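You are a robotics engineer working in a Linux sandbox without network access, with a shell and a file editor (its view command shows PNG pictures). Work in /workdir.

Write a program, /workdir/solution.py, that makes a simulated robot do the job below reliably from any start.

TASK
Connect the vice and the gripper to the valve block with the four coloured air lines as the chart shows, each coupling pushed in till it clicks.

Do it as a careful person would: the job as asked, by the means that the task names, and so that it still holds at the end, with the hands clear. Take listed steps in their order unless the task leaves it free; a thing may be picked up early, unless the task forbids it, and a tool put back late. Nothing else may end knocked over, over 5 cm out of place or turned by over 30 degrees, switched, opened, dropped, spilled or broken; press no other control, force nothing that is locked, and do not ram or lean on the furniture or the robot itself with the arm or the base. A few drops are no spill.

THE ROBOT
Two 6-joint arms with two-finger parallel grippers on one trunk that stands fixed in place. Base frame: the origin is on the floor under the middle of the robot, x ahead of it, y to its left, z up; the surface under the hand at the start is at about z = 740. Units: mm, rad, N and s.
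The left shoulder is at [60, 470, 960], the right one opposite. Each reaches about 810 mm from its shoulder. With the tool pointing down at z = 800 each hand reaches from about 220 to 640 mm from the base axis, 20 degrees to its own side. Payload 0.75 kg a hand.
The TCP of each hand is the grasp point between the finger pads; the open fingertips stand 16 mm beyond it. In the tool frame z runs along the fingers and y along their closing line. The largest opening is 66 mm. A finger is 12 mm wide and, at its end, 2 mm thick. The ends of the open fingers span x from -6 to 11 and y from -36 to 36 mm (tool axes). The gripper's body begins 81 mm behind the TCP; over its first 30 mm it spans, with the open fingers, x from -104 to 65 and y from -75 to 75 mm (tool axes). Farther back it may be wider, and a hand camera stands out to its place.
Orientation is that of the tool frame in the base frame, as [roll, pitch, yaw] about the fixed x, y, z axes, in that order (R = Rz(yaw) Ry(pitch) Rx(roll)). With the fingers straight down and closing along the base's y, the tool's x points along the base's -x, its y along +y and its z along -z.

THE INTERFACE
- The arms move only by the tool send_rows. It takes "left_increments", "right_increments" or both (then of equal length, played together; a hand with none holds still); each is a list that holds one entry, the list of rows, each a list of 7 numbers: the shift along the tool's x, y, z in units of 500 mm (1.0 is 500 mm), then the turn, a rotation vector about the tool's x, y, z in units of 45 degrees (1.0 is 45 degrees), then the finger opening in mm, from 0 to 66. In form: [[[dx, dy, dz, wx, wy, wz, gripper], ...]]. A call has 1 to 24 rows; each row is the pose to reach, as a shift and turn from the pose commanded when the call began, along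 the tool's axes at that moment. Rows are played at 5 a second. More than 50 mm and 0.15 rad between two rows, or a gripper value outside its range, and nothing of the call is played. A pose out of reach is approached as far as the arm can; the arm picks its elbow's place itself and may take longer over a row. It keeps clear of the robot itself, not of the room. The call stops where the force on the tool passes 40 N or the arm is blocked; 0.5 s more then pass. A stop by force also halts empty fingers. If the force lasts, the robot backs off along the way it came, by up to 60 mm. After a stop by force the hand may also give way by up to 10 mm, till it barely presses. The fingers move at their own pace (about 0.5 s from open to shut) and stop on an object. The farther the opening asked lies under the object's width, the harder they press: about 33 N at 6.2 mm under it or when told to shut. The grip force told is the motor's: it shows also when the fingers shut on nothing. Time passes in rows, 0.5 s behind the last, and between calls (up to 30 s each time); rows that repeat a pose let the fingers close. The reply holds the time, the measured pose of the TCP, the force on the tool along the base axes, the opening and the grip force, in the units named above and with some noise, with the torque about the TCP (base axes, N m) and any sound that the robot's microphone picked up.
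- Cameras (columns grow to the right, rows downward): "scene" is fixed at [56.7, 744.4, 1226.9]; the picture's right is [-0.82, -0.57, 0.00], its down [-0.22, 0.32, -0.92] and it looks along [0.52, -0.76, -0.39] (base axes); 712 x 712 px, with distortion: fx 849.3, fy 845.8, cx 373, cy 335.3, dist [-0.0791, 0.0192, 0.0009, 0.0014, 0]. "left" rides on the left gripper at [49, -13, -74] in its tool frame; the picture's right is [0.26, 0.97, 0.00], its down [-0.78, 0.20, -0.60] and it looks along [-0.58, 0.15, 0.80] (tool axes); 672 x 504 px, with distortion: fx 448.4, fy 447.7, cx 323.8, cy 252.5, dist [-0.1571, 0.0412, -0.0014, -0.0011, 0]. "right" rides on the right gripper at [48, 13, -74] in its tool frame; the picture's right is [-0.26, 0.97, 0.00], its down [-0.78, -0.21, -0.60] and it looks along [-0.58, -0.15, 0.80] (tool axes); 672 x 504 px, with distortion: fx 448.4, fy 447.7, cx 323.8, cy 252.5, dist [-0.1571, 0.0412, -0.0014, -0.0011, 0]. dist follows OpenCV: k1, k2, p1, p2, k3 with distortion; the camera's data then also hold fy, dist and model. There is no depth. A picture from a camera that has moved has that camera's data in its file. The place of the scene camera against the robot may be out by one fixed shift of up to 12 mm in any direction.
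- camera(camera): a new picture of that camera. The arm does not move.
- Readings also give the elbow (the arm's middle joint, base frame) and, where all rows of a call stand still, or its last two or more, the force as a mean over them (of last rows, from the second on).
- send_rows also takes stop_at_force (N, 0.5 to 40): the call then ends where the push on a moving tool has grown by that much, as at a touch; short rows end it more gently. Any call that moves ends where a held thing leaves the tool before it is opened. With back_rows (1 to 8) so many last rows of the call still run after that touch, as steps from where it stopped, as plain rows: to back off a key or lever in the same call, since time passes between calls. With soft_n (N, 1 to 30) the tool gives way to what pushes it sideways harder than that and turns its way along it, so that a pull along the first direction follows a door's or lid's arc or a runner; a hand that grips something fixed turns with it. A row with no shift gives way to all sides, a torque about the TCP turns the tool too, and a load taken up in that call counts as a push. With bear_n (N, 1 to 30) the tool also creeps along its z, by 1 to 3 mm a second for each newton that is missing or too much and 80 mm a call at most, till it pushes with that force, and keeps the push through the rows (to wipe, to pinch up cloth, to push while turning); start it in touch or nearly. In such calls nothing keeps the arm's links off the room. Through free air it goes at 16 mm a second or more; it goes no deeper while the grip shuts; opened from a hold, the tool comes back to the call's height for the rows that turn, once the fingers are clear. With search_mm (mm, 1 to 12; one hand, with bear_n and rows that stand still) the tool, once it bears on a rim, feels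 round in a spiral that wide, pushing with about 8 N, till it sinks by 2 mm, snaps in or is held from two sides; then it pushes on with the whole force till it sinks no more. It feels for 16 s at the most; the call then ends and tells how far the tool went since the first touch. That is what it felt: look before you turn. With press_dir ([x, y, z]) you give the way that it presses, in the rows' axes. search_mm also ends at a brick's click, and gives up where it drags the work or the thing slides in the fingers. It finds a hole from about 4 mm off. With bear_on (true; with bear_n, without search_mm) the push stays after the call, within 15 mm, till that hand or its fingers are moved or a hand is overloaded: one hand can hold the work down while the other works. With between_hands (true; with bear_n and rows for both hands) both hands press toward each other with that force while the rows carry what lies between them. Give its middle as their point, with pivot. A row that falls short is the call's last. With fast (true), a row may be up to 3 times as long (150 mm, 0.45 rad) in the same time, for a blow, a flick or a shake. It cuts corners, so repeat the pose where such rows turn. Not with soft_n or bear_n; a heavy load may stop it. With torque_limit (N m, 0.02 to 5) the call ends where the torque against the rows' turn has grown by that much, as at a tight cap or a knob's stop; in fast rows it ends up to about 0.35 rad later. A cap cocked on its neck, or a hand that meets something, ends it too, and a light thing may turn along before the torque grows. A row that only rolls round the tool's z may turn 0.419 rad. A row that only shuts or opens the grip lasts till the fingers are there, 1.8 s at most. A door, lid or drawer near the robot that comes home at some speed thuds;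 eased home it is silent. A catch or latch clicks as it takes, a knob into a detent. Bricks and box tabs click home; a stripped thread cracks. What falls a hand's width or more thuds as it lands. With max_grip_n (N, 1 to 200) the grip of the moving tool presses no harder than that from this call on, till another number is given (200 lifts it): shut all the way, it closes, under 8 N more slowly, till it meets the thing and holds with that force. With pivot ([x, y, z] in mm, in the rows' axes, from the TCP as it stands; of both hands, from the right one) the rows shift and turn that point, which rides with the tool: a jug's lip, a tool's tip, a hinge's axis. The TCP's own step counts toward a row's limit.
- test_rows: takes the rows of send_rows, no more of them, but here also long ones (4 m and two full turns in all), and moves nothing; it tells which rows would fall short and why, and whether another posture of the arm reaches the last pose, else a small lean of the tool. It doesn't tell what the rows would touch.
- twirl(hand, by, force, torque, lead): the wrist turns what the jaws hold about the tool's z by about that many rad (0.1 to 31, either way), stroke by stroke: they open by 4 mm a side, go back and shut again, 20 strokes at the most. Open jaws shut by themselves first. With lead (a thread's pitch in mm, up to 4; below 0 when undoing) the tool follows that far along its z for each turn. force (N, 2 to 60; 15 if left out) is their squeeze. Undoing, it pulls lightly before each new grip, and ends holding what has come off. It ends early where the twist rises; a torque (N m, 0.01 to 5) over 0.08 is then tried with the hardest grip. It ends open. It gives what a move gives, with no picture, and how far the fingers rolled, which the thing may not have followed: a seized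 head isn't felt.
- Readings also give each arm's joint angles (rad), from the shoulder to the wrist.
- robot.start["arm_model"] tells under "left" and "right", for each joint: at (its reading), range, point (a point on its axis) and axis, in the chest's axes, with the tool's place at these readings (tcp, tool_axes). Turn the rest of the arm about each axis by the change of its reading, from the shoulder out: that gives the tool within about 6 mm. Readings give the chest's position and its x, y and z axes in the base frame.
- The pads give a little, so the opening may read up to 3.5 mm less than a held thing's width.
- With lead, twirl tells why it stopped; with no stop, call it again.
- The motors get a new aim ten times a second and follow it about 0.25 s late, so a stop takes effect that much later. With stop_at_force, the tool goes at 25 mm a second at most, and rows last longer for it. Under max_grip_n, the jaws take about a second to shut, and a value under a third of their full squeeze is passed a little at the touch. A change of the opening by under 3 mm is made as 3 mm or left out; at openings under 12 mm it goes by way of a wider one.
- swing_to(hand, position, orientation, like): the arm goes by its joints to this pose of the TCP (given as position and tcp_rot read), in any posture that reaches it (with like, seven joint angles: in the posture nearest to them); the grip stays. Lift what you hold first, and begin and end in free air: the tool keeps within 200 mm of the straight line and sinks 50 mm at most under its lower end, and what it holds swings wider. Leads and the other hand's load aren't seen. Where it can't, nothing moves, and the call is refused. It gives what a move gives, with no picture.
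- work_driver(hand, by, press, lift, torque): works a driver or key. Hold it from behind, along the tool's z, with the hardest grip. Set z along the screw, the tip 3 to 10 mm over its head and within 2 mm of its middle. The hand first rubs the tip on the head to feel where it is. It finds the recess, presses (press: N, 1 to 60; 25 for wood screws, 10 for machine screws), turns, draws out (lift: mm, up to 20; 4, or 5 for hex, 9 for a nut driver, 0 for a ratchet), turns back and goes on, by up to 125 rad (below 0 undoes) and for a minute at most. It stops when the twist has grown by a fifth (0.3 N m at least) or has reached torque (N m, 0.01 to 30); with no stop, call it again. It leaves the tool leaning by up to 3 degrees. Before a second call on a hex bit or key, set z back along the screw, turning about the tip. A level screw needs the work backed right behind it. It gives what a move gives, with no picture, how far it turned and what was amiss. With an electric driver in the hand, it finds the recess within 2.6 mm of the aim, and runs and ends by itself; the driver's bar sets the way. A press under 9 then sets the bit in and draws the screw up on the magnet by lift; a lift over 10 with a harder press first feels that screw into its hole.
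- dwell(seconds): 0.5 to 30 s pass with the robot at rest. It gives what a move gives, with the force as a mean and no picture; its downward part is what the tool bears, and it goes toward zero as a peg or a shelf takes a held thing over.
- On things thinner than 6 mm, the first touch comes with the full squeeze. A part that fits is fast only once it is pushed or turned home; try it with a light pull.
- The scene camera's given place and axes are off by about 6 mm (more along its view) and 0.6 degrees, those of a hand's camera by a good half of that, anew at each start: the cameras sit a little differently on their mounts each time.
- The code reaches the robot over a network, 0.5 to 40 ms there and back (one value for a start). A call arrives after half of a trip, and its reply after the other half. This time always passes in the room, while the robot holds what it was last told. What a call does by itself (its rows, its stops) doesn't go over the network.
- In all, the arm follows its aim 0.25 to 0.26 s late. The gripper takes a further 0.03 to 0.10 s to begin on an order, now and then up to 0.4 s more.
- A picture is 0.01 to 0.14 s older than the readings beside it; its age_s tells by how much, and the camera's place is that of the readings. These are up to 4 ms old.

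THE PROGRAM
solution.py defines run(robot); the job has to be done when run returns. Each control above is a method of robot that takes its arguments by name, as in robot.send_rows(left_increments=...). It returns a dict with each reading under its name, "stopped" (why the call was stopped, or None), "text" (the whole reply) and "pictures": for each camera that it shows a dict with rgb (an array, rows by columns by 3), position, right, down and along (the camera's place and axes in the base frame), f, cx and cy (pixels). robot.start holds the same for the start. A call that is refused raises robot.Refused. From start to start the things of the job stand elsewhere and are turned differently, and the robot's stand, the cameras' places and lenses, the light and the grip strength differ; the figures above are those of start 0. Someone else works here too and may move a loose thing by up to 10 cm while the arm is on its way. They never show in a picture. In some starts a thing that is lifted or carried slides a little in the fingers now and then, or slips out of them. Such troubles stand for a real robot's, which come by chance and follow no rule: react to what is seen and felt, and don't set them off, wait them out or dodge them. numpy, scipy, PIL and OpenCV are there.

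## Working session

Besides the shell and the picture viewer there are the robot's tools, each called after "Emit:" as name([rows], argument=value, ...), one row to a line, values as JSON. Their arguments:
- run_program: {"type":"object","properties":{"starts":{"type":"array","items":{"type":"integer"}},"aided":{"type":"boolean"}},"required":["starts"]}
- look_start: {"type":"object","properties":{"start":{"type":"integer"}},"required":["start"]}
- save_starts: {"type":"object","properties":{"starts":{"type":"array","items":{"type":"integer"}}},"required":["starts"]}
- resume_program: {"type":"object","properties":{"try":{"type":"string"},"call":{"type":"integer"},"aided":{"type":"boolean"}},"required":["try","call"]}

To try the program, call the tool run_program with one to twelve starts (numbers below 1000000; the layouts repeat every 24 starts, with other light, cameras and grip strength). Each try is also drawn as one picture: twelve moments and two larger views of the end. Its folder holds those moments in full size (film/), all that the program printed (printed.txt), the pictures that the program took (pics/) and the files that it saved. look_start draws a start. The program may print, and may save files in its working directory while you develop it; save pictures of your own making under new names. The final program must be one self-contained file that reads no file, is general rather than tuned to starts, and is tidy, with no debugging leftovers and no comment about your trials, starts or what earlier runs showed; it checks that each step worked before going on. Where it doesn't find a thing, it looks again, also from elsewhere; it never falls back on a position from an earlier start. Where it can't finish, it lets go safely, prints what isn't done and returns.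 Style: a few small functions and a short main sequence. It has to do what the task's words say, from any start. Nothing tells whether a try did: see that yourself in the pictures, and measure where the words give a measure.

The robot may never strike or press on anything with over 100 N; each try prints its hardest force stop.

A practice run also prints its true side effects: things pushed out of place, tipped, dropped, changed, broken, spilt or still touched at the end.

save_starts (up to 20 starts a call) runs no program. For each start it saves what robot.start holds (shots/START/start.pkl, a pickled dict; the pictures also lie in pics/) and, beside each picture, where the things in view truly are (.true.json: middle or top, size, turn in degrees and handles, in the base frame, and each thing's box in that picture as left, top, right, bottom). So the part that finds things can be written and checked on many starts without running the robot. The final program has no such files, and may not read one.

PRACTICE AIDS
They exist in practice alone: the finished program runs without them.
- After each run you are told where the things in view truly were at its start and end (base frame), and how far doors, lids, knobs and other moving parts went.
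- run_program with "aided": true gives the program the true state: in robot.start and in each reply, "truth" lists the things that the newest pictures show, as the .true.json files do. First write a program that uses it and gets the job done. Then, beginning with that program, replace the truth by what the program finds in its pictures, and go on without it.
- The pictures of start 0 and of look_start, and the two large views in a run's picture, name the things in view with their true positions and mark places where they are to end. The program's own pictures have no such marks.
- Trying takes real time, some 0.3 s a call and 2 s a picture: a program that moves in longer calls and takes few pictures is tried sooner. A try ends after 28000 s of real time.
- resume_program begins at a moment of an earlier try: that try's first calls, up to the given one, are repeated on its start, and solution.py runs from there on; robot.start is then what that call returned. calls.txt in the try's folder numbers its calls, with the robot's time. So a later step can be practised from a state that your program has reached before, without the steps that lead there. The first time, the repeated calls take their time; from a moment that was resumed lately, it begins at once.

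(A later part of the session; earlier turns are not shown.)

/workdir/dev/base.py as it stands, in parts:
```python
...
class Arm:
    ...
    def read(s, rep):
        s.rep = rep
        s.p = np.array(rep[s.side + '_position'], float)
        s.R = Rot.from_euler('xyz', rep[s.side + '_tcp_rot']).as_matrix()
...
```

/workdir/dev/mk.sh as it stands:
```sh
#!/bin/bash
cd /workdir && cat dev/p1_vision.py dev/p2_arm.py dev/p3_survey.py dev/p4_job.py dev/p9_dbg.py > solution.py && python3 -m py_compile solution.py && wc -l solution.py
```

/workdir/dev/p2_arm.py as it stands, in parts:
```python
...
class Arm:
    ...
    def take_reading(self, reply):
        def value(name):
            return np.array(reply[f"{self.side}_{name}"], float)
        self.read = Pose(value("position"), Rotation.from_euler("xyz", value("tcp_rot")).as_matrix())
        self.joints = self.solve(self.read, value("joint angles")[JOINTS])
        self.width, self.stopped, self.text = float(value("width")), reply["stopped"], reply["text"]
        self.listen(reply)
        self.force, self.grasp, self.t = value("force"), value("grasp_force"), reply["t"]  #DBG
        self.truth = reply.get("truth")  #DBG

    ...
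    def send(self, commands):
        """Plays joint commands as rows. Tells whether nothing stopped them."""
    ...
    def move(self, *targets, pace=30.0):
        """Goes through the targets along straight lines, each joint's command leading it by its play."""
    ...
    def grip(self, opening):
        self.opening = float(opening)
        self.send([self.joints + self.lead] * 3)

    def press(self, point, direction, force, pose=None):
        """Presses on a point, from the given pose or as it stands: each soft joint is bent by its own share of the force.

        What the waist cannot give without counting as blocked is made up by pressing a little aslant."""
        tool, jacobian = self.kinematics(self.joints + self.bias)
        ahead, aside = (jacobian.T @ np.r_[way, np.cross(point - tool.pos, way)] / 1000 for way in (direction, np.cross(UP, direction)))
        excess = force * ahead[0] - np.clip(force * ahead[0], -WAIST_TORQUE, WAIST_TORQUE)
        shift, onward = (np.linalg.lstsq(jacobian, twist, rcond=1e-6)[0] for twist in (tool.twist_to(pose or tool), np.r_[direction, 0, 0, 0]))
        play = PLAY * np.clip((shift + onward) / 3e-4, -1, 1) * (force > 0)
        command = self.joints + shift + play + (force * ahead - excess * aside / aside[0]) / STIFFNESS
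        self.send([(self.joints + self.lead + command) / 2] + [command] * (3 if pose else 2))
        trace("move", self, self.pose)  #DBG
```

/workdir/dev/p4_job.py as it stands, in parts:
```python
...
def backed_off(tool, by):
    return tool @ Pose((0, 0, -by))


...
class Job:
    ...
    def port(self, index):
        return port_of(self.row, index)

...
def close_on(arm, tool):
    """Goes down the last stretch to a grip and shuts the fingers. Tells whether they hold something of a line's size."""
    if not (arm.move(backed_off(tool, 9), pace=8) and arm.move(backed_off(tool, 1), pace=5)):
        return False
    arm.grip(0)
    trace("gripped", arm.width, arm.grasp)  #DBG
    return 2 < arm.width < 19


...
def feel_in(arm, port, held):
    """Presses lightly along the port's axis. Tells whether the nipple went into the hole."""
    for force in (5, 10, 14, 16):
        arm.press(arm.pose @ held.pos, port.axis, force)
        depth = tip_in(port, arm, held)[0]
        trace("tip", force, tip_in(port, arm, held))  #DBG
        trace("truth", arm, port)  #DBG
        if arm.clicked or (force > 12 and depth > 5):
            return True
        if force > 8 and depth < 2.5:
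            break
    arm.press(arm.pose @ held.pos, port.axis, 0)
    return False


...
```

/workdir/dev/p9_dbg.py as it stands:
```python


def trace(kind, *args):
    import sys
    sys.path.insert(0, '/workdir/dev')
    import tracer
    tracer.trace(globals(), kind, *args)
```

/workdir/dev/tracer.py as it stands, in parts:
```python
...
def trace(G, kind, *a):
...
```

```bash
cd /workdir; cat > dev/gf.py <<'EOF'
import sys,re,glob
for d in sorted(glob.glob(f'/workdir/runs/{sys.argv[1]}')):
    L=open(d+'/log.txt').read().split('\n'); out=[]; kind=''
    for i,l in enumerate(L):
        if l.startswith('HAUL'): kind='H'
        if l.startswith('grip '): kind='c' if 'True' in l else 'n'
        if l.startswith('CONFIRM'): kind='k'
        if l.startswith('gripped'):
            m=re.search(r'err \[(.*?)\].*F\[(.*?)\]',L[i-1])
            out.append(f"{kind}:e{float(m.group(1).split()[2]):.1f}/F{float(m.group(2).split()[2]):.0f}/w{float(l.split()[1]):.0f}")
    print(d.split('/')[-1],' '.join(out))
EOF
python3 dev/gf.py '02[267]_*'
```

```text
022_start2 H:e0.9/F6/w5 H:e0.1/F4/w5 H:e0.7/F6/w5 c:e2.9/F18/w14 c:e1.6/F9/w16 c:e0.7/F3/w16 c:e0.0/F3/w16 c:e-0.5/F3/w16 c:e1.8/F8/w16 c:e1.6/F6/w16 c:e1.4/F8/w16 c:e0.0/F4/w16 c:e0.4/F4/w16 c:e1.5/F15/w14
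022_start3 H:e0.5/F3/w5 H:e0.6/F3/w5 H:e0.3/F3/w5 c:e0.4/F3/w15 c:e1.2/F4/w15 c:e1.0/F4/w15 c:e1.0/F5/w15 c:e0.8/F4/w15 c:e0.7/F4/w15 c:e1.3/F4/w15 n:e2.3/F10/w4 c:e2.1/F4/w14 c:e0.9/F3/w15 c:e-0.5/F5/w14 c:e0.4/F6/w15 c:e-0.1/F4/w15 c:e5.3/F14/w15 c:e1.2/F7/w15 c:e0.1/F2/w15 c:e1.0/F3/w15 c:e2.1/F6/w15
022_start4 H:e0.1/F3/w0 H:e0.2/F6/w5 H:e-0.2/F3/w5 H:e1.3/F4/w0 c:e2.2/F7/w15 c:e0.8/F2/w15 c:e0.2/F4/w15 c:e1.8/F9/w15 c:e1.6/F4/w15 c:e-0.1/F3/w15 n:e-0.8/F3/w15 n:e25.4/F4/w0 c:e2.0/F8/w14 c:e-0.1/F4/w13 c:e0.5/F4/w15 n:e-2.2/F2/w4 c:e-0.3/F4/w15 c:e0.3/F3/w13 c:e0.6/F3/w15
022_start5 H:e2.2/F4/w0 H:e0.1/F5/w4 H:e0.0/F3/w5 H:e1.3/F9/w5 c:e2.7/F15/w16 c:e2.8/F7/w15 c:e2.1/F6/w15 c:e1.6/F5/w15 c:e2.2/F13/w15 c:e1.9/F8/w15 c:e2.0/F7/w15 c:e1.9/F5/w15 c:e2.9/F10/w13 c:e1.6/F4/w15 c:e2.0/F12/w15 c:e2.5/F17/w15
026_start3 H:e1.0/F3/w5 H:e-0.8/F4/w5 H:e0.3/F4/w5 c:e-0.5/F2/w15 c:e1.0/F7/w15 c:e1.3/F7/w15 c:e0.4/F9/w15 n:e3.1/F12/w8 c:e0.8/F7/w15 c:e0.5/F5/w15 c:e0.8/F6/w15 c:e-0.8/F2/w15 c:e1.5/F9/w15 c:e0.9/F4/w15 c:e1.6/F6/w15 c:e2.6/F13/w15
026_start7 H:e2.3/F9/w5 H:e-0.0/F4/w5 H:e0.3/F3/w5 c:e1.8/F3/w15 c:e-0.5/F3/w15 c:e3.9/F9/w15 c:e3.3/F10/w15 c:e0.5/F3/w15 c:e1.2/F12/w13 c:e-0.2/F3/w15 c:e3.2/F7/w15 n:e1.3/F13/w5 c:e0.5/F3/w15 c:e0.5/F3/w15
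027_start10 H:e2.1/F9/w5 H:e1.3/F11/w5 H:e3.2/F26/w5 c:e5.0/F0/w15 c:e1.1/F4/w15 c:e0.1/F7/w15 c:e0.4/F5/w15 c:e-0.3/F-4/w13 c:e0.5/F3/w13 n:e1.5/F9/w7 c:e-0.2/F3/w15 c:e1.1/F2/w15 c:e-0.5/F3/w15 n:e1.4/F7/w5 c:e0.2/F3/w15 k:e0.3/F3/w14 k:e0.3/F3/w13 k:e-0.8/F2/w15 k:e0.8/F3/w13 k:e-2.2/F3/w15 k:e0.9/F2/w15 k:e0.7/F3/w15 k:e0.7/F4/w15
027_start11 H:e4.8/F20/w5 H:e3.2/F16/w5 H:e4.0/F20/w5 c:e1.1/F6/w15 c:e3.2/F2/w15 c:e1.9/F5/w15 c:e1.2/F9/w15 n:e7.0/F18/w7 c:e1.0/F4/w15 c:e0.7/F8/w15 c:e0.7/F7/w15 c:e3.6/F10/w14 c:e0.5/F7/w15 c:e1.0/F3/w15 c:e1.0/F10/w15 c:e1.1/F4/w15 k:e0.2/F3/w15 k:e1.5/F2/w15 k:e0.9/F1/w15 k:e-0.2/F3/w14 k:e-0.9/F2/w15 k:e-0.3/F1/w15 k:e-0.0/F1/w15 k:e0.6/F2/w15
027_start12 H:e3.5/F18/w12 H:e2.7/F21/w18 H:e3.8/F23/w5 n:e6.6/F2/w14 c:e2.4/F14/w15 c:e2.2/F11/w15 c:e2.9/F29/w14 c:e3.7/F16/w16 c:e2.0/F7/w25 c:e1.5/F8/w15 c:e2.1/F8/w15 c:e1.1/F11/w15 c:e1.4/F5/w15 n:e6.7/F15/w4 c:e-0.2/F4/w15 c:e1.6/F12/w15 c:e1.5/F8/w15 k:e1.1/F3/w15 k:e-0.8/F3/w16 k:e0.3/F2/w15 k:e2.4/F2/w15 k:e0.6/F2/w15 k:e0.7/F2/w15 k:e-0.0/F3/w15 k:e1.2/F3/w15
027_start15 H:e3.6/F11/w5 H:e2.9/F10/w5 H:e4.2/F21/w15 n:e0.7/F4/w15 c:e1.7/F11/w15 c:e1.0/F6/w15 c:e1.4/F10/w15 c:e1.0/F8/w15 c:e1.8/F6/w15 c:e0.8/F3/w16 n:e5.7/F18/w4 c:e1.3/F6/w15 c:e1.6/F12/w15 c:e1.7/F7/w15 k:e-0.4/F2/w15 k:e-0.0/F3/w15 k:e-0.4/F2/w16 k:e0.1/F2/w14 k:e-0.2/F2/w14 k:e-0.8/F2/w15 k:e-0.0/F2/w16 k:e0.3/F3/w15
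```

```bash
cd /workdir; python3 - <<'EOF'
def edit(p, pairs):
    s=open(p).read()
    for a,b,*n in pairs:
        assert s.count(a)==(n[0] if n else 1),(s.count(a),a)
        s=s.replace(a,b)
    open(p,'w').write(s)
edit('dev/p4_job.py',[
('''    """Goes down the last stretch to a grip and shuts the fingers. Tells whether they hold something of a line's size."""
    if not (arm.move(backed_off(tool, 9), pace=8) and arm.move(backed_off(tool, 1), pace=5)):
        return False
''','''    """Goes down to a grip, or until the fingertips touch, and shuts the fingers. Tells whether they hold something of a line's size."""
    for gap in (9, 4, 1):
        if not arm.move(backed_off(tool, gap), pace=6):
            return False
        if gap < 9 and arm.force[2] > 9:
            arm.ease()
            break
'''),
('''arm.press(arm.pose @ held.pos, port.axis, 0)''','''arm.ease()''',2),
])
edit('dev/p2_arm.py',[
('''        self.width, self.stopped, self.text = float(value("width")), reply["stopped"], reply["text"]
''','''        self.width, self.force = float(value("width")), value("force")
        self.stopped, self.text = reply["stopped"], reply["text"]
'''),
('''        self.force, self.grasp, self.t = value("force"), value("grasp_force"), reply["t"]  #DBG''','''        self.grasp, self.t = value("grasp_force"), reply["t"]  #DBG'''),
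('''    def press(self, point''','''    def ease(self):
        """Stops pressing."""
        self.send([self.joints + self.lead / 2] + [self.joints] * 2)
        trace("move", self, self.pose)  #DBG

    def press(self, point'''),
(''' / 3e-4, -1, 1) * (force > 0)''',''' / 3e-4, -1, 1)'''),
('''        self.send([self.joints + self.lead] * 3)
''','''        self.send([self.joints + self.lead] * 3)
        self.stopped and trace("move", self, self.pose)  #DBG
'''),
])
EOF
dev/mk.sh
```

```text
1248 solution.py
```

Emit:
run_program(starts=[32,38,16,17,19,44,22,47])

```text
start 32: the program ran to its end; ended at 1482 s after 826 calls; force stops 1, the hardest at 40 N; side effects: none; picture: runs/028_start32/film.png
truly, at the start (base frame, mm): blue air line middle [431.0, 375.0, 744.0]; blue coupling middle [422.0, 231.0, 747.0], turned 71.0 degrees; blue coupling middle [470.0, 236.0, 747.0], turned 109.0 degrees; yellow air line middle [353.0, -106.0, 747.0]; yellow coupling middle [298.0, 27.0, 748.0], turned -95.0 degrees; yellow coupling middle [349.0, 39.0, 748.0], turned -98.0 degrees; red air line middle [337.0, -66.0, 745.0]; red coupling middle [409.0, 59.0, 747.0], turned 24.0 degrees; red coupling middle [449.0, 25.0, 748.0], turned -129.0 degrees; green air line middle [374.0, 309.0, 744.0]; green coupling middle [333.0, 184.0, 747.0], turned 26.0 degrees; green coupling middle [376.0, 162.0, 747.0], turned 84.0 degrees
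truly, at the end (base frame, mm): blue air line middle [403.0, 153.0, 776.0]; blue coupling middle [533.0, 40.0, 782.0], turned 90.0 degrees; blue coupling middle [533.0, 276.0, 782.0], turned 91.0 degrees; yellow air line middle [462.0, 165.0, 775.0]; yellow coupling middle [533.0, 80.0, 782.0], turned -90.0 degrees; yellow coupling middle [532.0, 323.0, 782.0], turned 92.0 degrees; red air line middle [430.0, -9.0, 776.0]; red coupling middle [533.0, -124.0, 782.0], turned -91.0 degrees; red coupling middle [533.0, 120.0, 782.0], turned -90.0 degrees; green air line middle [405.0, 32.0, 765.0]; green coupling middle [533.0, -76.0, 782.0], turned 27.0 degrees; green coupling middle [533.0, 160.0, 782.0], turned 91.0 degrees
All eight couplings clicked home.

start 38: the program ran to its end; ended at 946 s after 548 calls; force stops 1, the hardest at 40 N; side effects: none; picture: runs/028_start38/film.png
truly, at the start (base frame, mm): blue air line middle [343.0, 232.0, 744.0]; blue coupling middle [306.0, 92.0, 747.0], turned 56.0 degrees; blue coupling middle [354.0, 88.0, 747.0], turned 98.0 degrees; yellow air line middle [236.0, -282.0, 744.0]; yellow coupling middle [204.0, -142.0, 747.0], turned 43.0 degrees; yellow coupling middle [252.0, -139.0, 747.0], turned 117.0 degrees; red air line middle [328.0, -236.0, 744.0]; red coupling middle [360.0, -96.0, 747.0], turned 73.0 degrees; red coupling middle [405.0, -114.0, 747.0], turned 71.0 degrees; green air line middle [270.0, 136.0, 744.0]; green coupling middle [215.0, 8.0, 747.0], turned 60.0 degrees; green coupling middle [259.0, -10.0, 747.0], turned 68.0 degrees
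truly, at the end (base frame, mm): blue air line middle [303.0, 7.0, 765.0]; blue coupling middle [433.0, -110.0, 782.0], turned -90.0 degrees; blue coupling middle [433.0, 126.0, 782.0], turned -94.0 degrees; yellow air line middle [305.0, 52.0, 761.0]; yellow coupling middle [433.0, 174.0, 782.0], turned -90.0 degrees; yellow coupling middle [433.0, -70.0, 782.0], turned 89.0 degrees; red air line middle [305.0, -150.0, 765.0]; red coupling middle [433.0, -30.0, 782.0], turned 86.0 degrees; red coupling middle [433.0, -274.0, 782.0], turned 88.0 degrees; green air line middle [304.0, -113.0, 762.0]; green coupling middle [433.0, -226.0, 782.0], turned -92.0 degrees; green coupling middle [433.0, 10.0, 782.0], turned 103.0 degrees
All eight couplings clicked home.

start 16: the program ran to its end; ended at 2311 s after 1246 calls; force stops 3, the hardest at 40 N; side effects: none; picture: runs/028_start16/film.png
truly, at the start (base frame, mm): blue air line middle [475.0, 301.0, 744.0]; blue coupling middle [455.0, 158.0, 747.0], turned 66.0 degrees; blue coupling middle [503.0, 159.0, 747.0], turned 105.0 degrees; yellow air line middle [436.0, -106.0, 744.0]; yellow coupling middle [413.0, 37.0, 747.0], turned 36.0 degrees; yellow coupling middle [462.0, 35.0, 747.0], turned 115.0 degrees; red air line middle [424.0, -211.0, 745.0]; red coupling middle [395.0, -71.0, 747.0], turned 5.0 degrees; red coupling middle [426.0, -68.0, 747.0], turned -77.0 degrees; green air line middle [355.0, 248.0, 744.0]; green coupling middle [302.0, 114.0, 747.0], turned 96.0 degrees; green coupling middle [349.0, 104.0, 747.0], turned 65.0 degrees
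truly, at the end (base frame, mm): blue air line middle [403.0, 57.0, 764.0]; blue coupling middle [533.0, -60.0, 782.0], turned -91.0 degrees; blue coupling middle [533.0, 176.0, 782.0], turned 92.0 degrees; yellow air line middle [490.0, 92.0, 764.0]; yellow coupling middle [533.0, 224.0, 782.0], turned 89.0 degrees; yellow coupling middle [642.0, 123.0, 749.0], turned 114.0 degrees; red air line middle [495.0, -131.0, 760.0]; red coupling middle [533.0, -224.0, 782.0], turned -88.0 degrees; red coupling middle [533.0, 20.0, 782.0], turned 91.0 degrees; green air line middle [407.0, -58.0, 763.0]; green coupling middle [533.0, -176.0, 782.0], turned -90.0 degrees; green coupling middle [533.0, 60.0, 782.0], turned 90.0 degrees
Not connected: valve C

start 17: the program ran to its end; ended at 940 s after 556 calls; force stops 0; side effects: none; picture: runs/028_start17/film.png
truly, at the start (base frame, mm): blue air line middle [425.0, 228.0, 744.0]; blue coupling middle [462.0, 89.0, 747.0], turned 88.0 degrees; blue coupling middle [505.0, 109.0, 747.0], turned 127.0 degrees; yellow air line middle [335.0, -297.0, 744.0]; yellow coupling middle [309.0, -155.0, 747.0], turned 39.0 degrees; yellow coupling middle [357.0, -155.0, 747.0], turned 22.0 degrees; red air line middle [385.0, -169.0, 744.0]; red coupling middle [385.0, -23.0, 747.0], turned 109.0 degrees; red coupling middle [425.0, -50.0, 747.0], turned 11.0 degrees; green air line middle [288.0, 262.0, 743.0]; green coupling middle [303.0, 119.0, 747.0], turned -166.0 degrees; green coupling middle [350.0, 132.0, 747.0], turned 177.0 degrees
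truly, at the end (base frame, mm): blue air line middle [403.0, 57.0, 762.0]; blue coupling middle [533.0, 176.0, 782.0], turned 92.0 degrees; yellow air line middle [433.0, 101.0, 780.0]; yellow coupling middle [533.0, 224.0, 782.0], turned -33.0 degrees; yellow coupling middle [533.0, -20.0, 782.0], turned 88.0 degrees; red air line middle [408.0, -117.0, 764.0]; red coupling middle [533.0, 20.0, 782.0], turned 88.0 degrees; red coupling middle [533.0, -224.0, 782.0], turned 85.0 degrees; green air line middle [404.0, -57.0, 760.0]; green coupling middle [533.0, -176.0, 782.0], turned -93.0 degrees; green coupling middle [533.0, 60.0, 782.0], turned 96.0 degrees
All eight couplings clicked home.

start 19: the program ran to its end; ended at 920 s after 558 calls; force stops 0; side effects: none; picture: runs/028_start19/film.png
truly, at the start (base frame, mm): blue air line middle [420.0, 272.0, 745.0]; blue coupling middle [418.0, 132.0, 747.0], turned -138.0 degrees; blue coupling middle [454.0, 135.0, 749.0], turned -71.0 degrees; yellow air line middle [384.0, -111.0, 744.0]; yellow coupling middle [378.0, 33.0, 747.0], turned 22.0 degrees; yellow coupling middle [425.0, 28.0, 747.0], turned 113.0 degrees; red air line middle [397.0, -212.0, 747.0]; red coupling middle [348.0, -77.0, 748.0], turned -80.0 degrees; red coupling middle [393.0, -68.0, 748.0], turned -80.0 degrees; green air line middle [296.0, 213.0, 744.0]; green coupling middle [262.0, 71.0, 747.0], turned 71.0 degrees; green coupling middle [309.0, 72.0, 747.0], turned 97.0 degrees
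truly, at the end (base frame, mm): blue air line middle [353.0, 55.0, 764.0]; blue coupling middle [483.0, -60.0, 782.0], turned -88.0 degrees; blue coupling middle [483.0, 176.0, 782.0], turned 91.0 degrees; yellow air line middle [355.0, 100.0, 761.0]; yellow coupling middle [483.0, 224.0, 782.0], turned -89.0 degrees; yellow coupling middle [483.0, -20.0, 782.0], turned -89.0 degrees; red air line middle [355.0, -100.0, 765.0]; red coupling middle [483.0, 20.0, 782.0], turned 91.0 degrees; red coupling middle [483.0, -224.0, 782.0], turned 89.0 degrees; green air line middle [354.0, -55.0, 763.0]; green coupling middle [483.0, -176.0, 782.0], turned -90.0 degrees; green coupling middle [483.0, 60.0, 782.0], turned 91.0 degrees
All eight couplings clicked home.

start 44: the program ran to its end; ended at 1484 s after 855 calls; force stops 5, the hardest at 52 N; side effects: none; picture: runs/028_start44/film.png
truly, at the start (base frame, mm): blue air line middle [375.0, 188.0, 747.0]; blue coupling middle [412.0, 44.0, 748.0], turned -125.0 degrees; blue coupling middle [475.0, 82.0, 748.0], turned -56.0 degrees; yellow air line middle [359.0, -222.0, 744.0]; yellow coupling middle [318.0, -84.0, 747.0], turned 47.0 degrees; yellow coupling middle [366.0, -78.0, 747.0], turned 120.0 degrees; red air line middle [486.0, -203.0, 744.0]; red coupling middle [447.0, -65.0, 747.0], turned 102.0 degrees; red coupling middle [495.0, -60.0, 747.0], turned 99.0 degrees; green air line middle [391.0, 151.0, 745.0]; green coupling middle [306.0, 33.0, 748.0], turned -118.0 degrees; green coupling middle [354.0, 13.0, 747.0], turned 44.0 degrees
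truly, at the end (base frame, mm): blue air line middle [437.0, 62.0, 779.0]; blue coupling middle [533.0, -59.0, 782.0], turned 88.0 degrees; blue coupling middle [533.0, 176.0, 782.0], turned 91.0 degrees; yellow air line middle [422.0, 68.0, 768.0]; yellow coupling middle [533.0, 223.0, 782.0], turned 90.0 degrees; yellow coupling middle [533.0, -20.0, 782.0], turned -89.0 degrees; red air line middle [406.0, -106.0, 765.0]; red coupling middle [533.0, 20.0, 782.0], turned 91.0 degrees; red coupling middle [533.0, -224.0, 782.0], turned 88.0 degrees; green air line middle [405.0, -60.0, 763.0]; green coupling middle [533.0, -176.0, 782.0], turned -90.0 degrees; green coupling middle [533.0, 60.0, 782.0], turned 94.0 degrees
All eight couplings clicked home.

start 22: the program ran to its end; ended at 1734 s after 969 calls; force stops 6, the hardest at 43 N; side effects: none; picture: runs/028_start22/film.png
truly, at the start (base frame, mm): blue air line middle [369.0, 150.0, 748.0]; blue coupling middle [428.0, 17.0, 748.0], turned -60.0 degrees; blue coupling middle [461.0, 41.0, 748.0], turned -59.0 degrees; yellow air line middle [271.0, -293.0, 744.0]; yellow coupling middle [302.0, -152.0, 747.0], turned 111.0 degrees; red air line middle [420.0, -235.0, 744.0]; red coupling middle [421.0, -92.0, 747.0], turned 86.0 degrees; red coupling middle [468.0, -100.0, 747.0], turned 83.0 degrees; green air line middle [360.0, 99.0, 745.0]; green coupling middle [284.0, -24.0, 747.0], turned -17.0 degrees; green coupling middle [329.0, -41.0, 747.0], turned -15.0 degrees
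truly, at the end (base frame, mm): blue air line middle [430.0, -67.0, 765.0]; blue coupling middle [483.0, 75.0, 782.0], turned 90.0 degrees; blue coupling middle [483.0, -159.0, 782.0], turned 87.0 degrees; yellow air line middle [365.0, 17.0, 767.0]; yellow coupling middle [483.0, 124.0, 782.0], turned 90.0 degrees; yellow coupling middle [482.0, -122.0, 782.0], turned 96.0 degrees; red air line middle [356.0, -191.0, 761.0]; red coupling middle [483.0, -80.0, 782.0], turned 81.0 degrees; red coupling middle [483.0, -324.0, 782.0], turned 87.0 degrees; green air line middle [440.0, -138.0, 774.0]; green coupling middle [482.0, -274.0, 782.0], turned -96.0 degrees; green coupling middle [483.0, -40.0, 782.0], turned 93.0 degrees
All eight couplings clicked home.

start 47: the program ran to its end; ended at 1226 s after 695 calls; force stops 0; side effects: none; picture: runs/028_start47/film.png
truly, at the start (base frame, mm): blue air line middle [496.0, 200.0, 744.0]; blue coupling middle [431.0, 73.0, 747.0], turned 59.0 degrees; blue coupling middle [476.0, 56.0, 747.0], turned 61.0 degrees; yellow air line middle [351.0, -303.0, 745.0]; yellow coupling middle [315.0, -162.0, 747.0], turned 43.0 degrees; yellow coupling middle [347.0, -163.0, 748.0], turned -75.0 degrees; red air line middle [394.0, -236.0, 745.0]; red coupling middle [423.0, -97.0, 747.0], turned -18.0 degrees; red coupling middle [469.0, -111.0, 747.0], turned -7.0 degrees; green air line middle [386.0, 223.0, 744.0]; green coupling middle [332.0, 90.0, 747.0], turned 95.0 degrees; green coupling middle [379.0, 79.0, 747.0], turned 64.0 degrees
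truly, at the end (base frame, mm): blue air line middle [403.0, 56.0, 762.0]; blue coupling middle [533.0, -60.0, 782.0], turned -91.0 degrees; blue coupling middle [533.0, 176.0, 782.0], turned -91.0 degrees; yellow air line middle [438.0, 110.0, 782.0]; yellow coupling middle [533.0, 225.0, 781.0], turned -88.0 degrees; yellow coupling middle [533.0, -20.0, 782.0], turned 88.0 degrees; red air line middle [406.0, -95.0, 773.0]; red coupling middle [533.0, 20.0, 782.0], turned 90.0 degrees; red coupling middle [533.0, -224.0, 782.0], turned 90.0 degrees; green air line middle [410.0, -76.0, 761.0]; green coupling middle [533.0, -176.0, 782.0], turned -97.0 degrees; green coupling middle [533.0, 60.0, 782.0], turned -90.0 degrees
All eight couplings clicked home.
```

```bash
cd /workdir; sed -i 's/line+=f"\\n   conf {.*$/line+=" k"+l.split()[-2][0]/' dev/an.py; sed -i "s#line+=f\" {l.split()\[2\]}\"#line+='.'#" dev/an.py; python3 dev/an.py '028_start16' '028_start32' '028_start44' '028_start22' '028_start47' '028_start38'
```

```text
===== 028_start16
@44 p18 ygbr H(0.0,l) w5 H(0.0,r) w5 H(0.02,l) w5
@122 p34 r yellow 423,-65,90>vO/None c0.0 w15 put0.53
@138 p37 l yellow 329,-86,-100>C/-24
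@146 p39 l yellow 455,93,40>vO/0 c0.0 w15 f.... *. OK
@177 p45 l yellow 339,108,-128>C/-24
@184 p47 l yellow 367,74,-172>C/-24
@198 p52 l yellow 340,110,-132>C/-24
@210 p56 l yellow 460,187,30>C/-24
@225 p61 l yellow 523,214,-2>C/-24
@242 p67 l yellow 359,74,178>C/-24
@259 p73 l yellow 387,148,-152>C/-24
@277 p79 l yellow 533,105,16>C/-24
@297 p86 l yellow 491,95,-170>C/-24
@318 p93 l green 325,291,-98>gO/None c0.0 w15 put0.89
@334 p96 l green 425,187,38>A/-6 c0.0 w15 f [F] f f.. R9... *. OK
@404 p111 r green 426,-104,-50>gO/0 c0.0 w15 f. *. OK
@436 p118 l blue 443,290,-90>D/None c0.0 w15 put0.68
@452 p121 l blue 458,195,30>vC/0 c0.0 w15 f. *. OK
@481 p127 r blue 414,-71,-48>D/0 c0.28 w14 f. *. OK
@510 p133 r red 247,-184,-168>gC/0 c0.0 w15 f. *. OK
@548 p142 r red 464,47,98>B/24 c1.38! w4 put0.55
@567 p145 r red 386,50,100>B/24 c0.0 w15 f. *. OK
@596 p151 kO w15... kC w15.... kA w15.... kB w15.... kD w14.... kO w15.... kC w15....
@688 p151 l yellow 492,44,22>C/-24 c0.12
@701 p155 l yellow 495,44,22>C/-24
@712 p158 l yellow 462,27,-152>C/-24
@726 p162 l yellow 503,132,104>C/-24
@741 p167 l yellow 505,101,-78>C/-24
@756 p172 H(2.48,l) w6 [F]
@777 p176 l yellow 464,32,-150>C/-24
@791 p180 l yellow 515,59,40>C/-24
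@801 p183 l yellow 507,171,-118>C/-24
@817 p188 l yellow 514,57,-140>C/-24
@833 p193 H(3.43,l) w0
@855 p198 H(3.43,l) w0
@877 p203 kO w15.... kC w15.... kA w15.... kB w13.... kD w14.... kO w15.... kC w15....
@969 p203 l yellow 498,50,22>C/-24
@980 p206 l yellow 459,32,-148>C/-24
@987 p208 l yellow 505,101,-76>C/-24
@1001 p213 l yellow 459,32,-148>C/-24
@1015 p218 l yellow 500,52,22>C/-24
@1027 p222 H(2.8,l) w4 [F]
@1050 p227 l yellow 474,57,40>C/-24
@1062 p231 l yellow 503,170,-122>C/-24
@1078 p236 H(2.41,l) w0
@1100 p241 l yellow 524,64,-148>C/-24
@1117 p247 l yellow 493,139,88>C/-24
@1135 p253 l yellow 474,57,52>C/-24
@1153 p259 kO w13.... kC w13.... kA w14.... kB w14.... kD w13.... kO w15.... kC w15....
===== 028_start32
@33 p14 yrgb H(0.0,l) w5 H(0.02,l) w5 H(0.4,r) w5
@114 p30 r yellow 463,-217,108>vO/None c1.74! w6 [slip]
@128 p32 r yellow 453,-219,110>vO/None c0.15 w14 put0.94
@144 p35 r yellow 500,-132,-8>C/None c1.26! w9 put0.4
@160 p37 l yellow 426,111,16>vO/0 c1.25! w6 put0.41
@177 p39 l yellow 434,191,20>vO/0 c0.0 w13 f. *. OK
@206 p45 l yellow 419,112,-68>C/0 c0.0 w15 f... *. OK
@236 p51 l red 244,324,100>B/0
@263 p60 l red 244,324,100>B/0
@289 p69 r red 503,54,-60>gC/0
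@313 p77 r red 503,54,-60>gC/0
@335 p85 r red 503,53,-60>gC/0
@357 p93 H(0.47,l) w4
@390 p101 l red 411,422,82>B/0 c3.01 w20
@407 p105 l red 410,420,80>B/0 c3.09! w0
@424 p108 l red 409,422,80>B/0 c3.61! w0
@441 p111 l red 517,84,-48>gC/None c1.26! w4 put0.39
@460 p114 l red 434,231,96>B/0 c1.05 w13 f f *. OK
@504 p124 r red 368,-88,-62>gC/0 c0.0 w14 f. *. OK
@536 p131 l green 317,404,-118>gO/None c0.0 w15 put0.85
@553 p134 l green 351,191,42>A/0 c0.0 w15 f. *. OK
@585 p141 r green 420,-49,-72>gO/0 c0.18 w16 [F] f FAIL put0.34
@619 p149 r green 418,-150,-80>gO/0 c0.16 w15 f *. OK
@648 p155 l blue 454,329,-72>D/-6 c0.0 w15 f. *. OK
@676 p161 l blue 492,287,48>vC/0 c0.5 w14 f.... *. OK
@721 p172 kO w14.... kC w13.... kA w13.... kB w13.... kC w14... kD w14.... kO w15.... kC w14....
===== 028_start44
@35 p15 ygbr H(0.0,r) w5 H(0.09,l) w5 H(0.32,l) w4 [F]
@111 p31 r yellow 316,-88,100>vO/None c0.0 w15 put0.6
@128 p34 l yellow 432,98,8>C/-24 c0.0 w15 f. *. OK
@160 p41 l yellow 438,-47,14>vO/0 c2.05! w5 put0.42 [F]
@175 p43 r yellow 520,-40,28>vO/None c0.73 [F]
@186 p46 l yellow 518,-39,20>vO/0
@192 p47 l yellow 519,-40,22>vO/0
@200 p49 l yellow 466,-51,-12>vO/0 c1.7 w13 [F] [pop] f FAIL put0.17
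@236 p58 l yellow 462,196,-34>vO/0 c0.15 w13 f. *. OK
@264 p64 l green 327,300,-100>gO/None c0.0 w15 put0.84
@281 p67 l green 488,228,12>A/0 c0.0 w15 f. *. OK
@310 p73 r green 380,-80,-66>gO/0 c0.0 w15 f. *. OK
@342 p80 l blue 392,194,54>vC/0 c0.5 w14 FAIL put0.35
@362 p84 l blue 418,226,54>vC/0 c0.0 w15 f. *. OK
@391 p90 r blue 473,73,40>D/0 c1.64! w7 put0.31 [F]
@406 p92 r blue 465,70,54>D/0
@416 p95 r blue 466,70,54>D/0
@426 p98 r blue 466,69,54>D/0
@436 p101 H(2.11,l) w5
@454 p104 r blue 519,4,-24>D/0
@459 p105 r blue 515,9,-30>D/0
@463 p106 r blue 516,10,-28>D/0
@467 p107 H(1.48,l) w5
@488 p110 l blue 480,153,-74>D/None c0.66 w13 put0.43
@514 p117 r red 434,-299,90>B/24 c0.0 w15 f. *. OK
@543 p123 r red 492,-232,-40>gC/0 c0.0 w15 f. *. OK
@573 p129 kO w13.... kC w13.... kA w15.... kB w13.... kC w0 kO w15.... kC w15....
@661 p129 l yellow 310,-20,-80>C/-24 c0.23 w13 f. *. OK
@691 p135 r blue 402,-24,-86>D/0 c1.1! w6 put0.25 [thud] [slip]
@720 p142 r blue 411,-35,-70>D/0 c0.18 w13 f. *. OK
@748 p148 kO w13.... kC w13.... kA w15.... kB w13.... kC w13.... kD w13.... kO w15.... kC w15....
===== 028_start22
@33 p14 gbyr H(0.0,r) w5 H(0.0,l) w5 H(0.16,r) w5
@114 p30 l green 324,79,-110>gO/None c1.32! [F]
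@124 p32 l green 323,78,-110>gO/None c1.38! [F]
@133 p34 l green 324,78,-110>gO/None c1.68! w0
@145 p36 l green 326,80,-104>gO/None c1.72! [F]
@155 p38 l green 326,81,-104>gO/None c1.78! [F]
@164 p40 l green 326,80,-104>gO/None c2.12! [F]
@173 p42 l green 326,81,-104>gO/None c2.18! [F]
@182 p44 l green 326,82,-104>gO/None c2.36! w6 [slip]
@195 p46 l green 328,76,-110>gO/None c1.7! w0
@208 p48 l green 330,80,-104>gO/None c2.47! w5 put0.62 [slip]
@224 p50 r green 297,17,180>gO/0 c0.0 w15 f.... R8... *. OK
@265 p56 H(2.1,r) w2
@298 p64 r blue 434,-143,6>vC/None c1.1! w7 put0.4
@316 p67 r blue 410,76,42>D/0 c1.23! w7 put0.43
@336 p70 r blue 362,11,50>D/0 c1.1! w7 put0.33
@355 p73 r blue 351,-44,48>D/0 c1.1! w7 put0.25
@374 p76 l blue 328,-59,70>vC/0 c1.1! w6 put0.33
@392 p78 r blue 368,96,60>D/0 c1.26! w5 put0.5
@408 p80 r blue 396,-37,20>D/0 c1.1! w7 put0.25
@427 p83 l blue 370,-65,26>vC/0 c1.38! w5 put0.38
@446 p86 r blue 358,146,54>D/0 c0.12 w14 f. *. OK
@493 p99 r blue 258,-80,104>vC/None c0.0 w14 put0.38
@509 p102 l blue 371,57,48>vC/0 c0.0 w15 f. *. OK
@541 p109 r yellow 388,-472,90>vO/None c1.82! w5 put1.03
@557 p111 r yellow 469,-231,-38>C/0 c0.24 w14 f f f f. *. OK
@626 p127 l yellow 360,119,50>vO/0 c0.0 w15 f *. OK
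@658 p134 r red 416,-442,80>B/0 c0.0 w16 f *. OK
@687 p140 r red 451,-346,-40>gC/0 c0.0 w15 f... *. OK
@719 p146 kO w14.... kC w14.... kB w16.... kC w14.... kD w14.... kO w14.... kC w15....
@812 p146 r green 287,-207,-148>A/0 c1.44! w5 put0.49
@833 p149 r green 340,-232,-68>A/0 c0.0 w14 f. *. OK
@862 p155 kO w14.... kC w14.... kA w14.... kB w16.... kC w14.... kD w14.... kO w14.... kC w15....
===== 028_start47
@35 p15 ygbr H(0.0,l) w5 H(0.01,r) w5 H(0.0,l) w5
@112 p31 r yellow 340,-230,102>vO/None c0.12 w13 put0.86
@129 p34 r yellow 522,-83,20>C/12 c0.0 w15 f... *. OK
@159 p40 l yellow 438,84,48>vO/0 c0.0 w15 f... R8 *. OK
@198 p47 l green 317,301,-98>gO/None c0.0 w15 put1.33
@214 p50 l green 371,181,50>A/0 c0.0 w15 [slip]
@232 p54 l green 371,175,42>A/0 c1.22! w6 put0.29
@252 p57 l green 437,77,6>A/0 c0.0 w15 f.. *. OK
@285 p64 r green 380,-123,-48>gO/0 c1.1! w6 put0.33
@306 p67 r green 428,-184,-50>gO/0 c0.49 w14 f... *. OK
@337 p73 l blue 442,293,-94>D/None c0.0 w15 put0.75
@353 p76 l blue 488,215,32>vC/0 c1.06 w13 f. *. OK
@390 p85 r blue 456,-82,-48>D/0 c0.0 w15 f. *. OK
@422 p92 r red 419,-164,-68>gC/0 c1.1! w6 put0.27
@439 p94 r red 424,-226,-60>gC/0 c0.0 w15 f.... R8 *. OK
@476 p100 l red 535,-49,-50>B/-12
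@486 p103 l red 534,-48,-50>B/-12
@502 p109 l red 534,-48,-50>B/-12
@524 p117 H(1.03,r) w5
@556 p125 r red 285,-324,160>B/24 c0.0 w15 f... *. OK
@588 p131 kO w15.... kC w13.... kA w13.... kB w15.... kC w16.... kD w15.... kO w16.... kC w15....
===== 028_start38
@35 p15 gybr H(0.0,l) w5 H(0.02,r) [F] w19 H(0.2,r) w5 H(0.46,r) w5
@133 p35 l green 220,6,-110>gO/None c1.2 w15 put0.47
@149 p38 r green 355,-137,-20>A/0 c0.0 w15 f. *. OK
@181 p45 r green 346,-170,-50>gO/0 c0.0 w15 f... *. OK
@212 p51 r yellow 204,-353,100>vO/None c1.34! w0
@225 p53 r yellow 204,-352,100>vO/None c1.62! w6 put0.92
@241 p55 r yellow 335,-101,-40>C/0 c0.0 w15 f *. OK
@272 p62 l yellow 341,168,48>vO/0 c0.0 w15 f... *. OK
@307 p69 l blue 335,239,-98>D/None c0.0 w15 put0.62
@323 p72 l blue 425,227,10>vC/0 c0.0 w15 f. *. OK
@353 p78 r blue 360,29,-28>D/0 c0.0 w15 f *. OK
@381 p84 r red 319,-360,102>B/0 c0.0 w15 f *. OK
@409 p90 r red 406,-272,-40>gC/0 c0.0 w15 f.... *. OK
@441 p96 kO w15.... kC w15.... kA w15.... kB w15.... kC w15.... kD w15.... kO w15.... kC w15....
```

View /workdir/runs/028_start16/film.png

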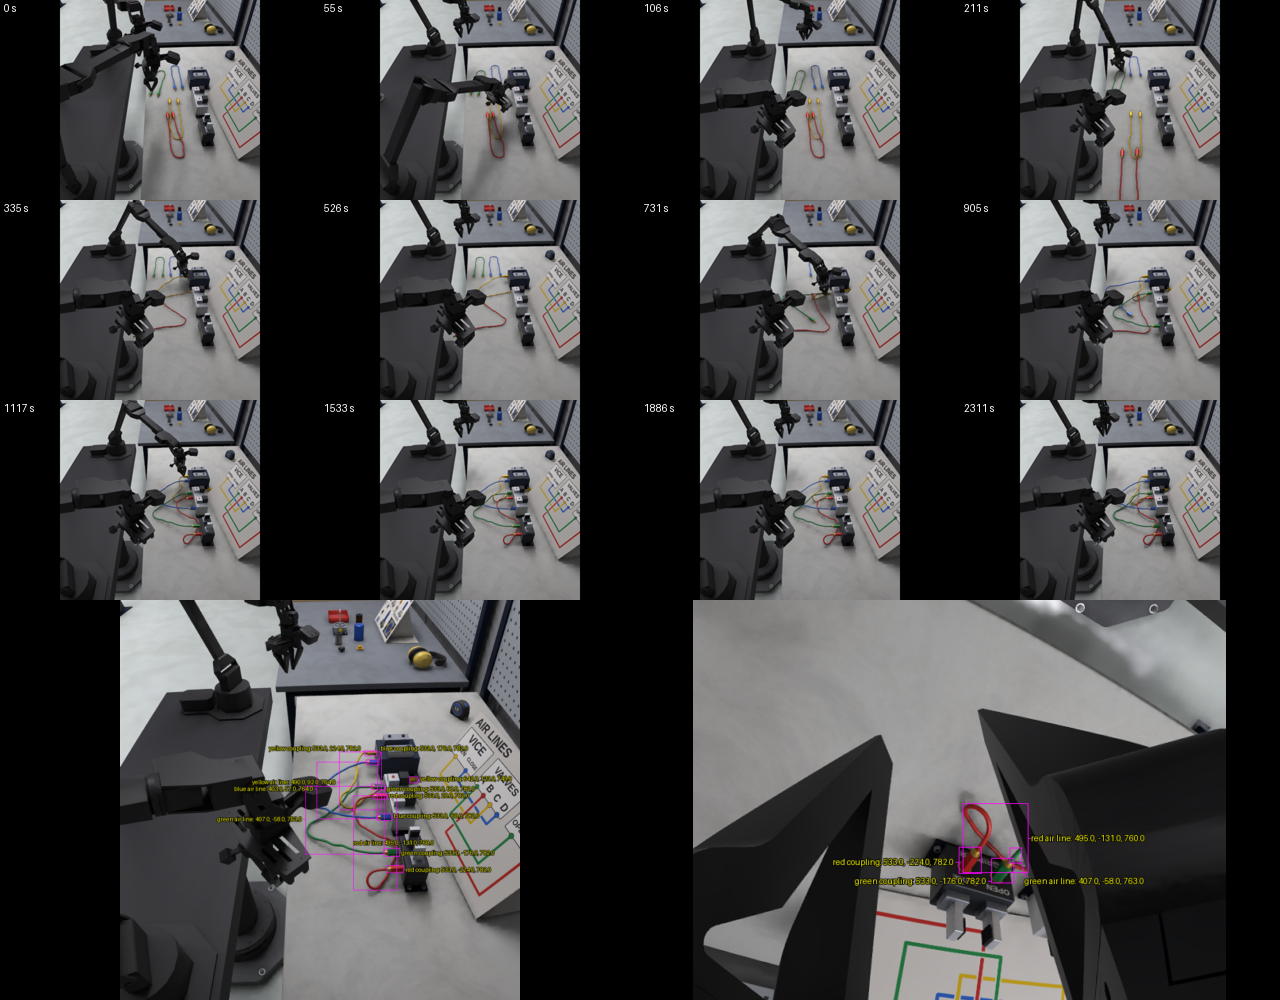

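```bash
cd /workdir; cat dev/ds.py; python3 dev/ds.py runs/028_start16 4 0.55 19-22 31-34 37-40
```

```text
import cv2,sys,glob,numpy as np
sys.path.insert(0,'/workdir/dev'); import dbg
run,cols,scale=sys.argv[1],int(sys.argv[2]),float(sys.argv[3])
ns=[]
for a in sys.argv[4:]:
    if '-' in a: x,y=a.split('-'); ns+=range(int(x),int(y)+1)
    else: ns.append(int(a))
ims=[cv2.imread(f'/workdir/runs/{run}/dbg/{n:03d}.jpg') for n in ns]
ims=[cv2.resize(i,(int(732*scale),int(544*scale)),interpolation=cv2.INTER_AREA) for i in ims if i is not None]
cv2.imwrite('/workdir/v/a.png',dbg.grid(ims,cols))[ WARN:0@0.010] global loadsave.cpp:275 findDecoder imread_('/workdir/runs/runs/028_start16/dbg/019.jpg'): can't open/read file: check file path/integrity
[ WARN:0@0.010] global loadsave.cpp:275 findDecoder imread_('/workdir/runs/runs/028_start16/dbg/020.jpg'): can't open/read file: check file path/integrity
[ WARN:0@0.010] global loadsave.cpp:275 findDecoder imread_('/workdir/runs/runs/028_start16/dbg/021.jpg'): can't open/read file: check file path/integrity
[ WARN:0@0.010] global loadsave.cpp:275 findDecoder imread_('/workdir/runs/runs/028_start16/dbg/022.jpg'): can't open/read file: check file path/integrity
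[ WARN:0@0.010] global loadsave.cpp:275 findDecoder imread_('/workdir/runs/runs/028_start16/dbg/031.jpg'): can't open/read file: check file path/integrity
[ WARN:0@0.010] global loadsave.cpp:275 findDecoder imread_('/workdir/runs/runs/028_start16/dbg/032.jpg'): can't open/read file: check file path/integrity
[ WARN:0@0.010] global loadsave.cpp:275 findDecoder imread_('/workdir/runs/runs/028_start16/dbg/033.jpg'): can't open/read file: check file path/integrity
[ WARN:0@0.010] global loadsave.cpp:275 findDecoder imread_('/workdir/runs/runs/028_start16/dbg/034.jpg'): can't open/read file: check file path/integrity
[ WARN:0@0.010] global loadsave.cpp:275 findDecoder imread_('/workdir/runs/runs/028_start16/dbg/037.jpg'): can't open/read file: check file path/integrity
[ WARN:0@0.010] global loadsave.cpp:275 findDecoder imread_('/workdir/runs/runs/028_start16/dbg/038.jpg'): can't open/read file: check file path/integrity
[ WARN:0@0.010] global loadsave.cpp:275 findDecoder imread_('/workdir/runs/runs/028_start16/dbg/039.jpg'): can't open/read file: check file path/integrity
[ WARN:0@0.010] global loadsave.cpp:275 findDecoder imread_('/workdir/runs/runs/028_start16/dbg/040.jpg'): can't open/read file: check file path/integrity
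Traceback (most recent call last):
  File "/workdir/dev/ds.py", line 10, in <module>
    cv2.imwrite('/workdir/v/a.png',dbg.grid(ims,cols))
                                   ~~~~~~~~^^^^^^^^^^
  File "/workdir/dev/dbg.py", line 16, in grid
    return np.vstack([np.hstack(ims[i:i+cols]) for i in range(0,len(ims),cols)])
           ~~~~~~~~~^^^^^^^^^^^^^^^^^^^^^^^^^^^^^^^^^^^^^^^^^^^^^^^^^^^^^^^^^^^^
ValueError: need at least one array to concatenate
```

View /workdir/v/a.png

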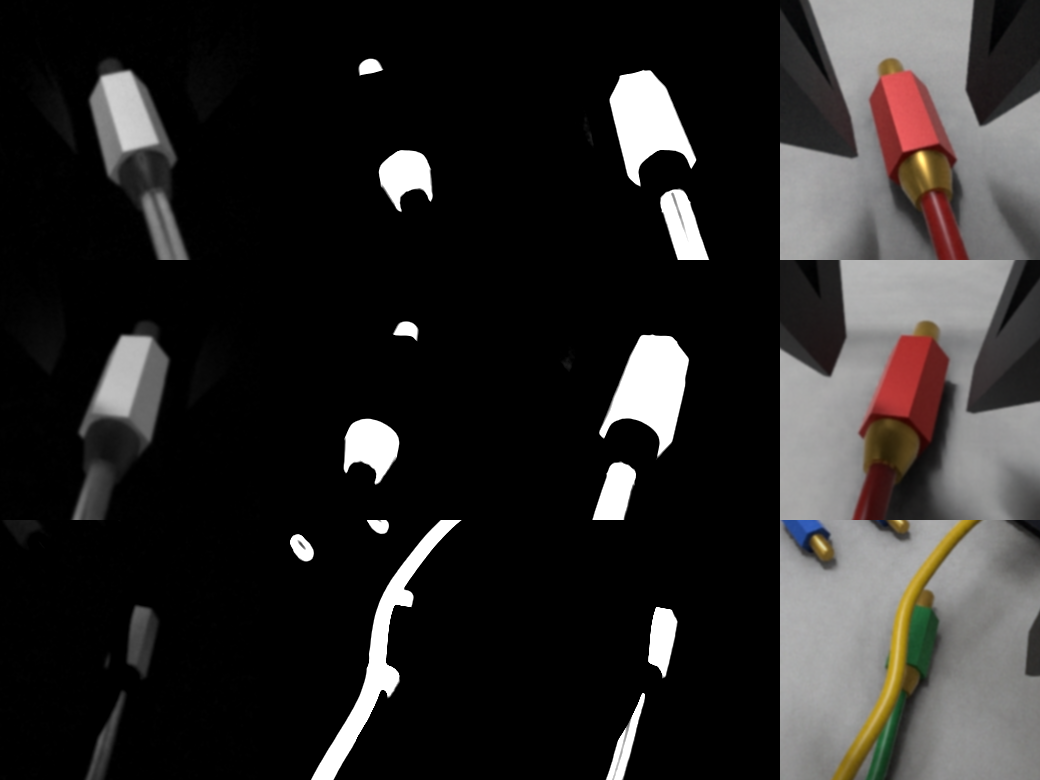

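```bash
cd /workdir; python3 dev/ds.py 028_start16 4 0.55 19-22 31-38 44-47
```

```text
(no output)
```

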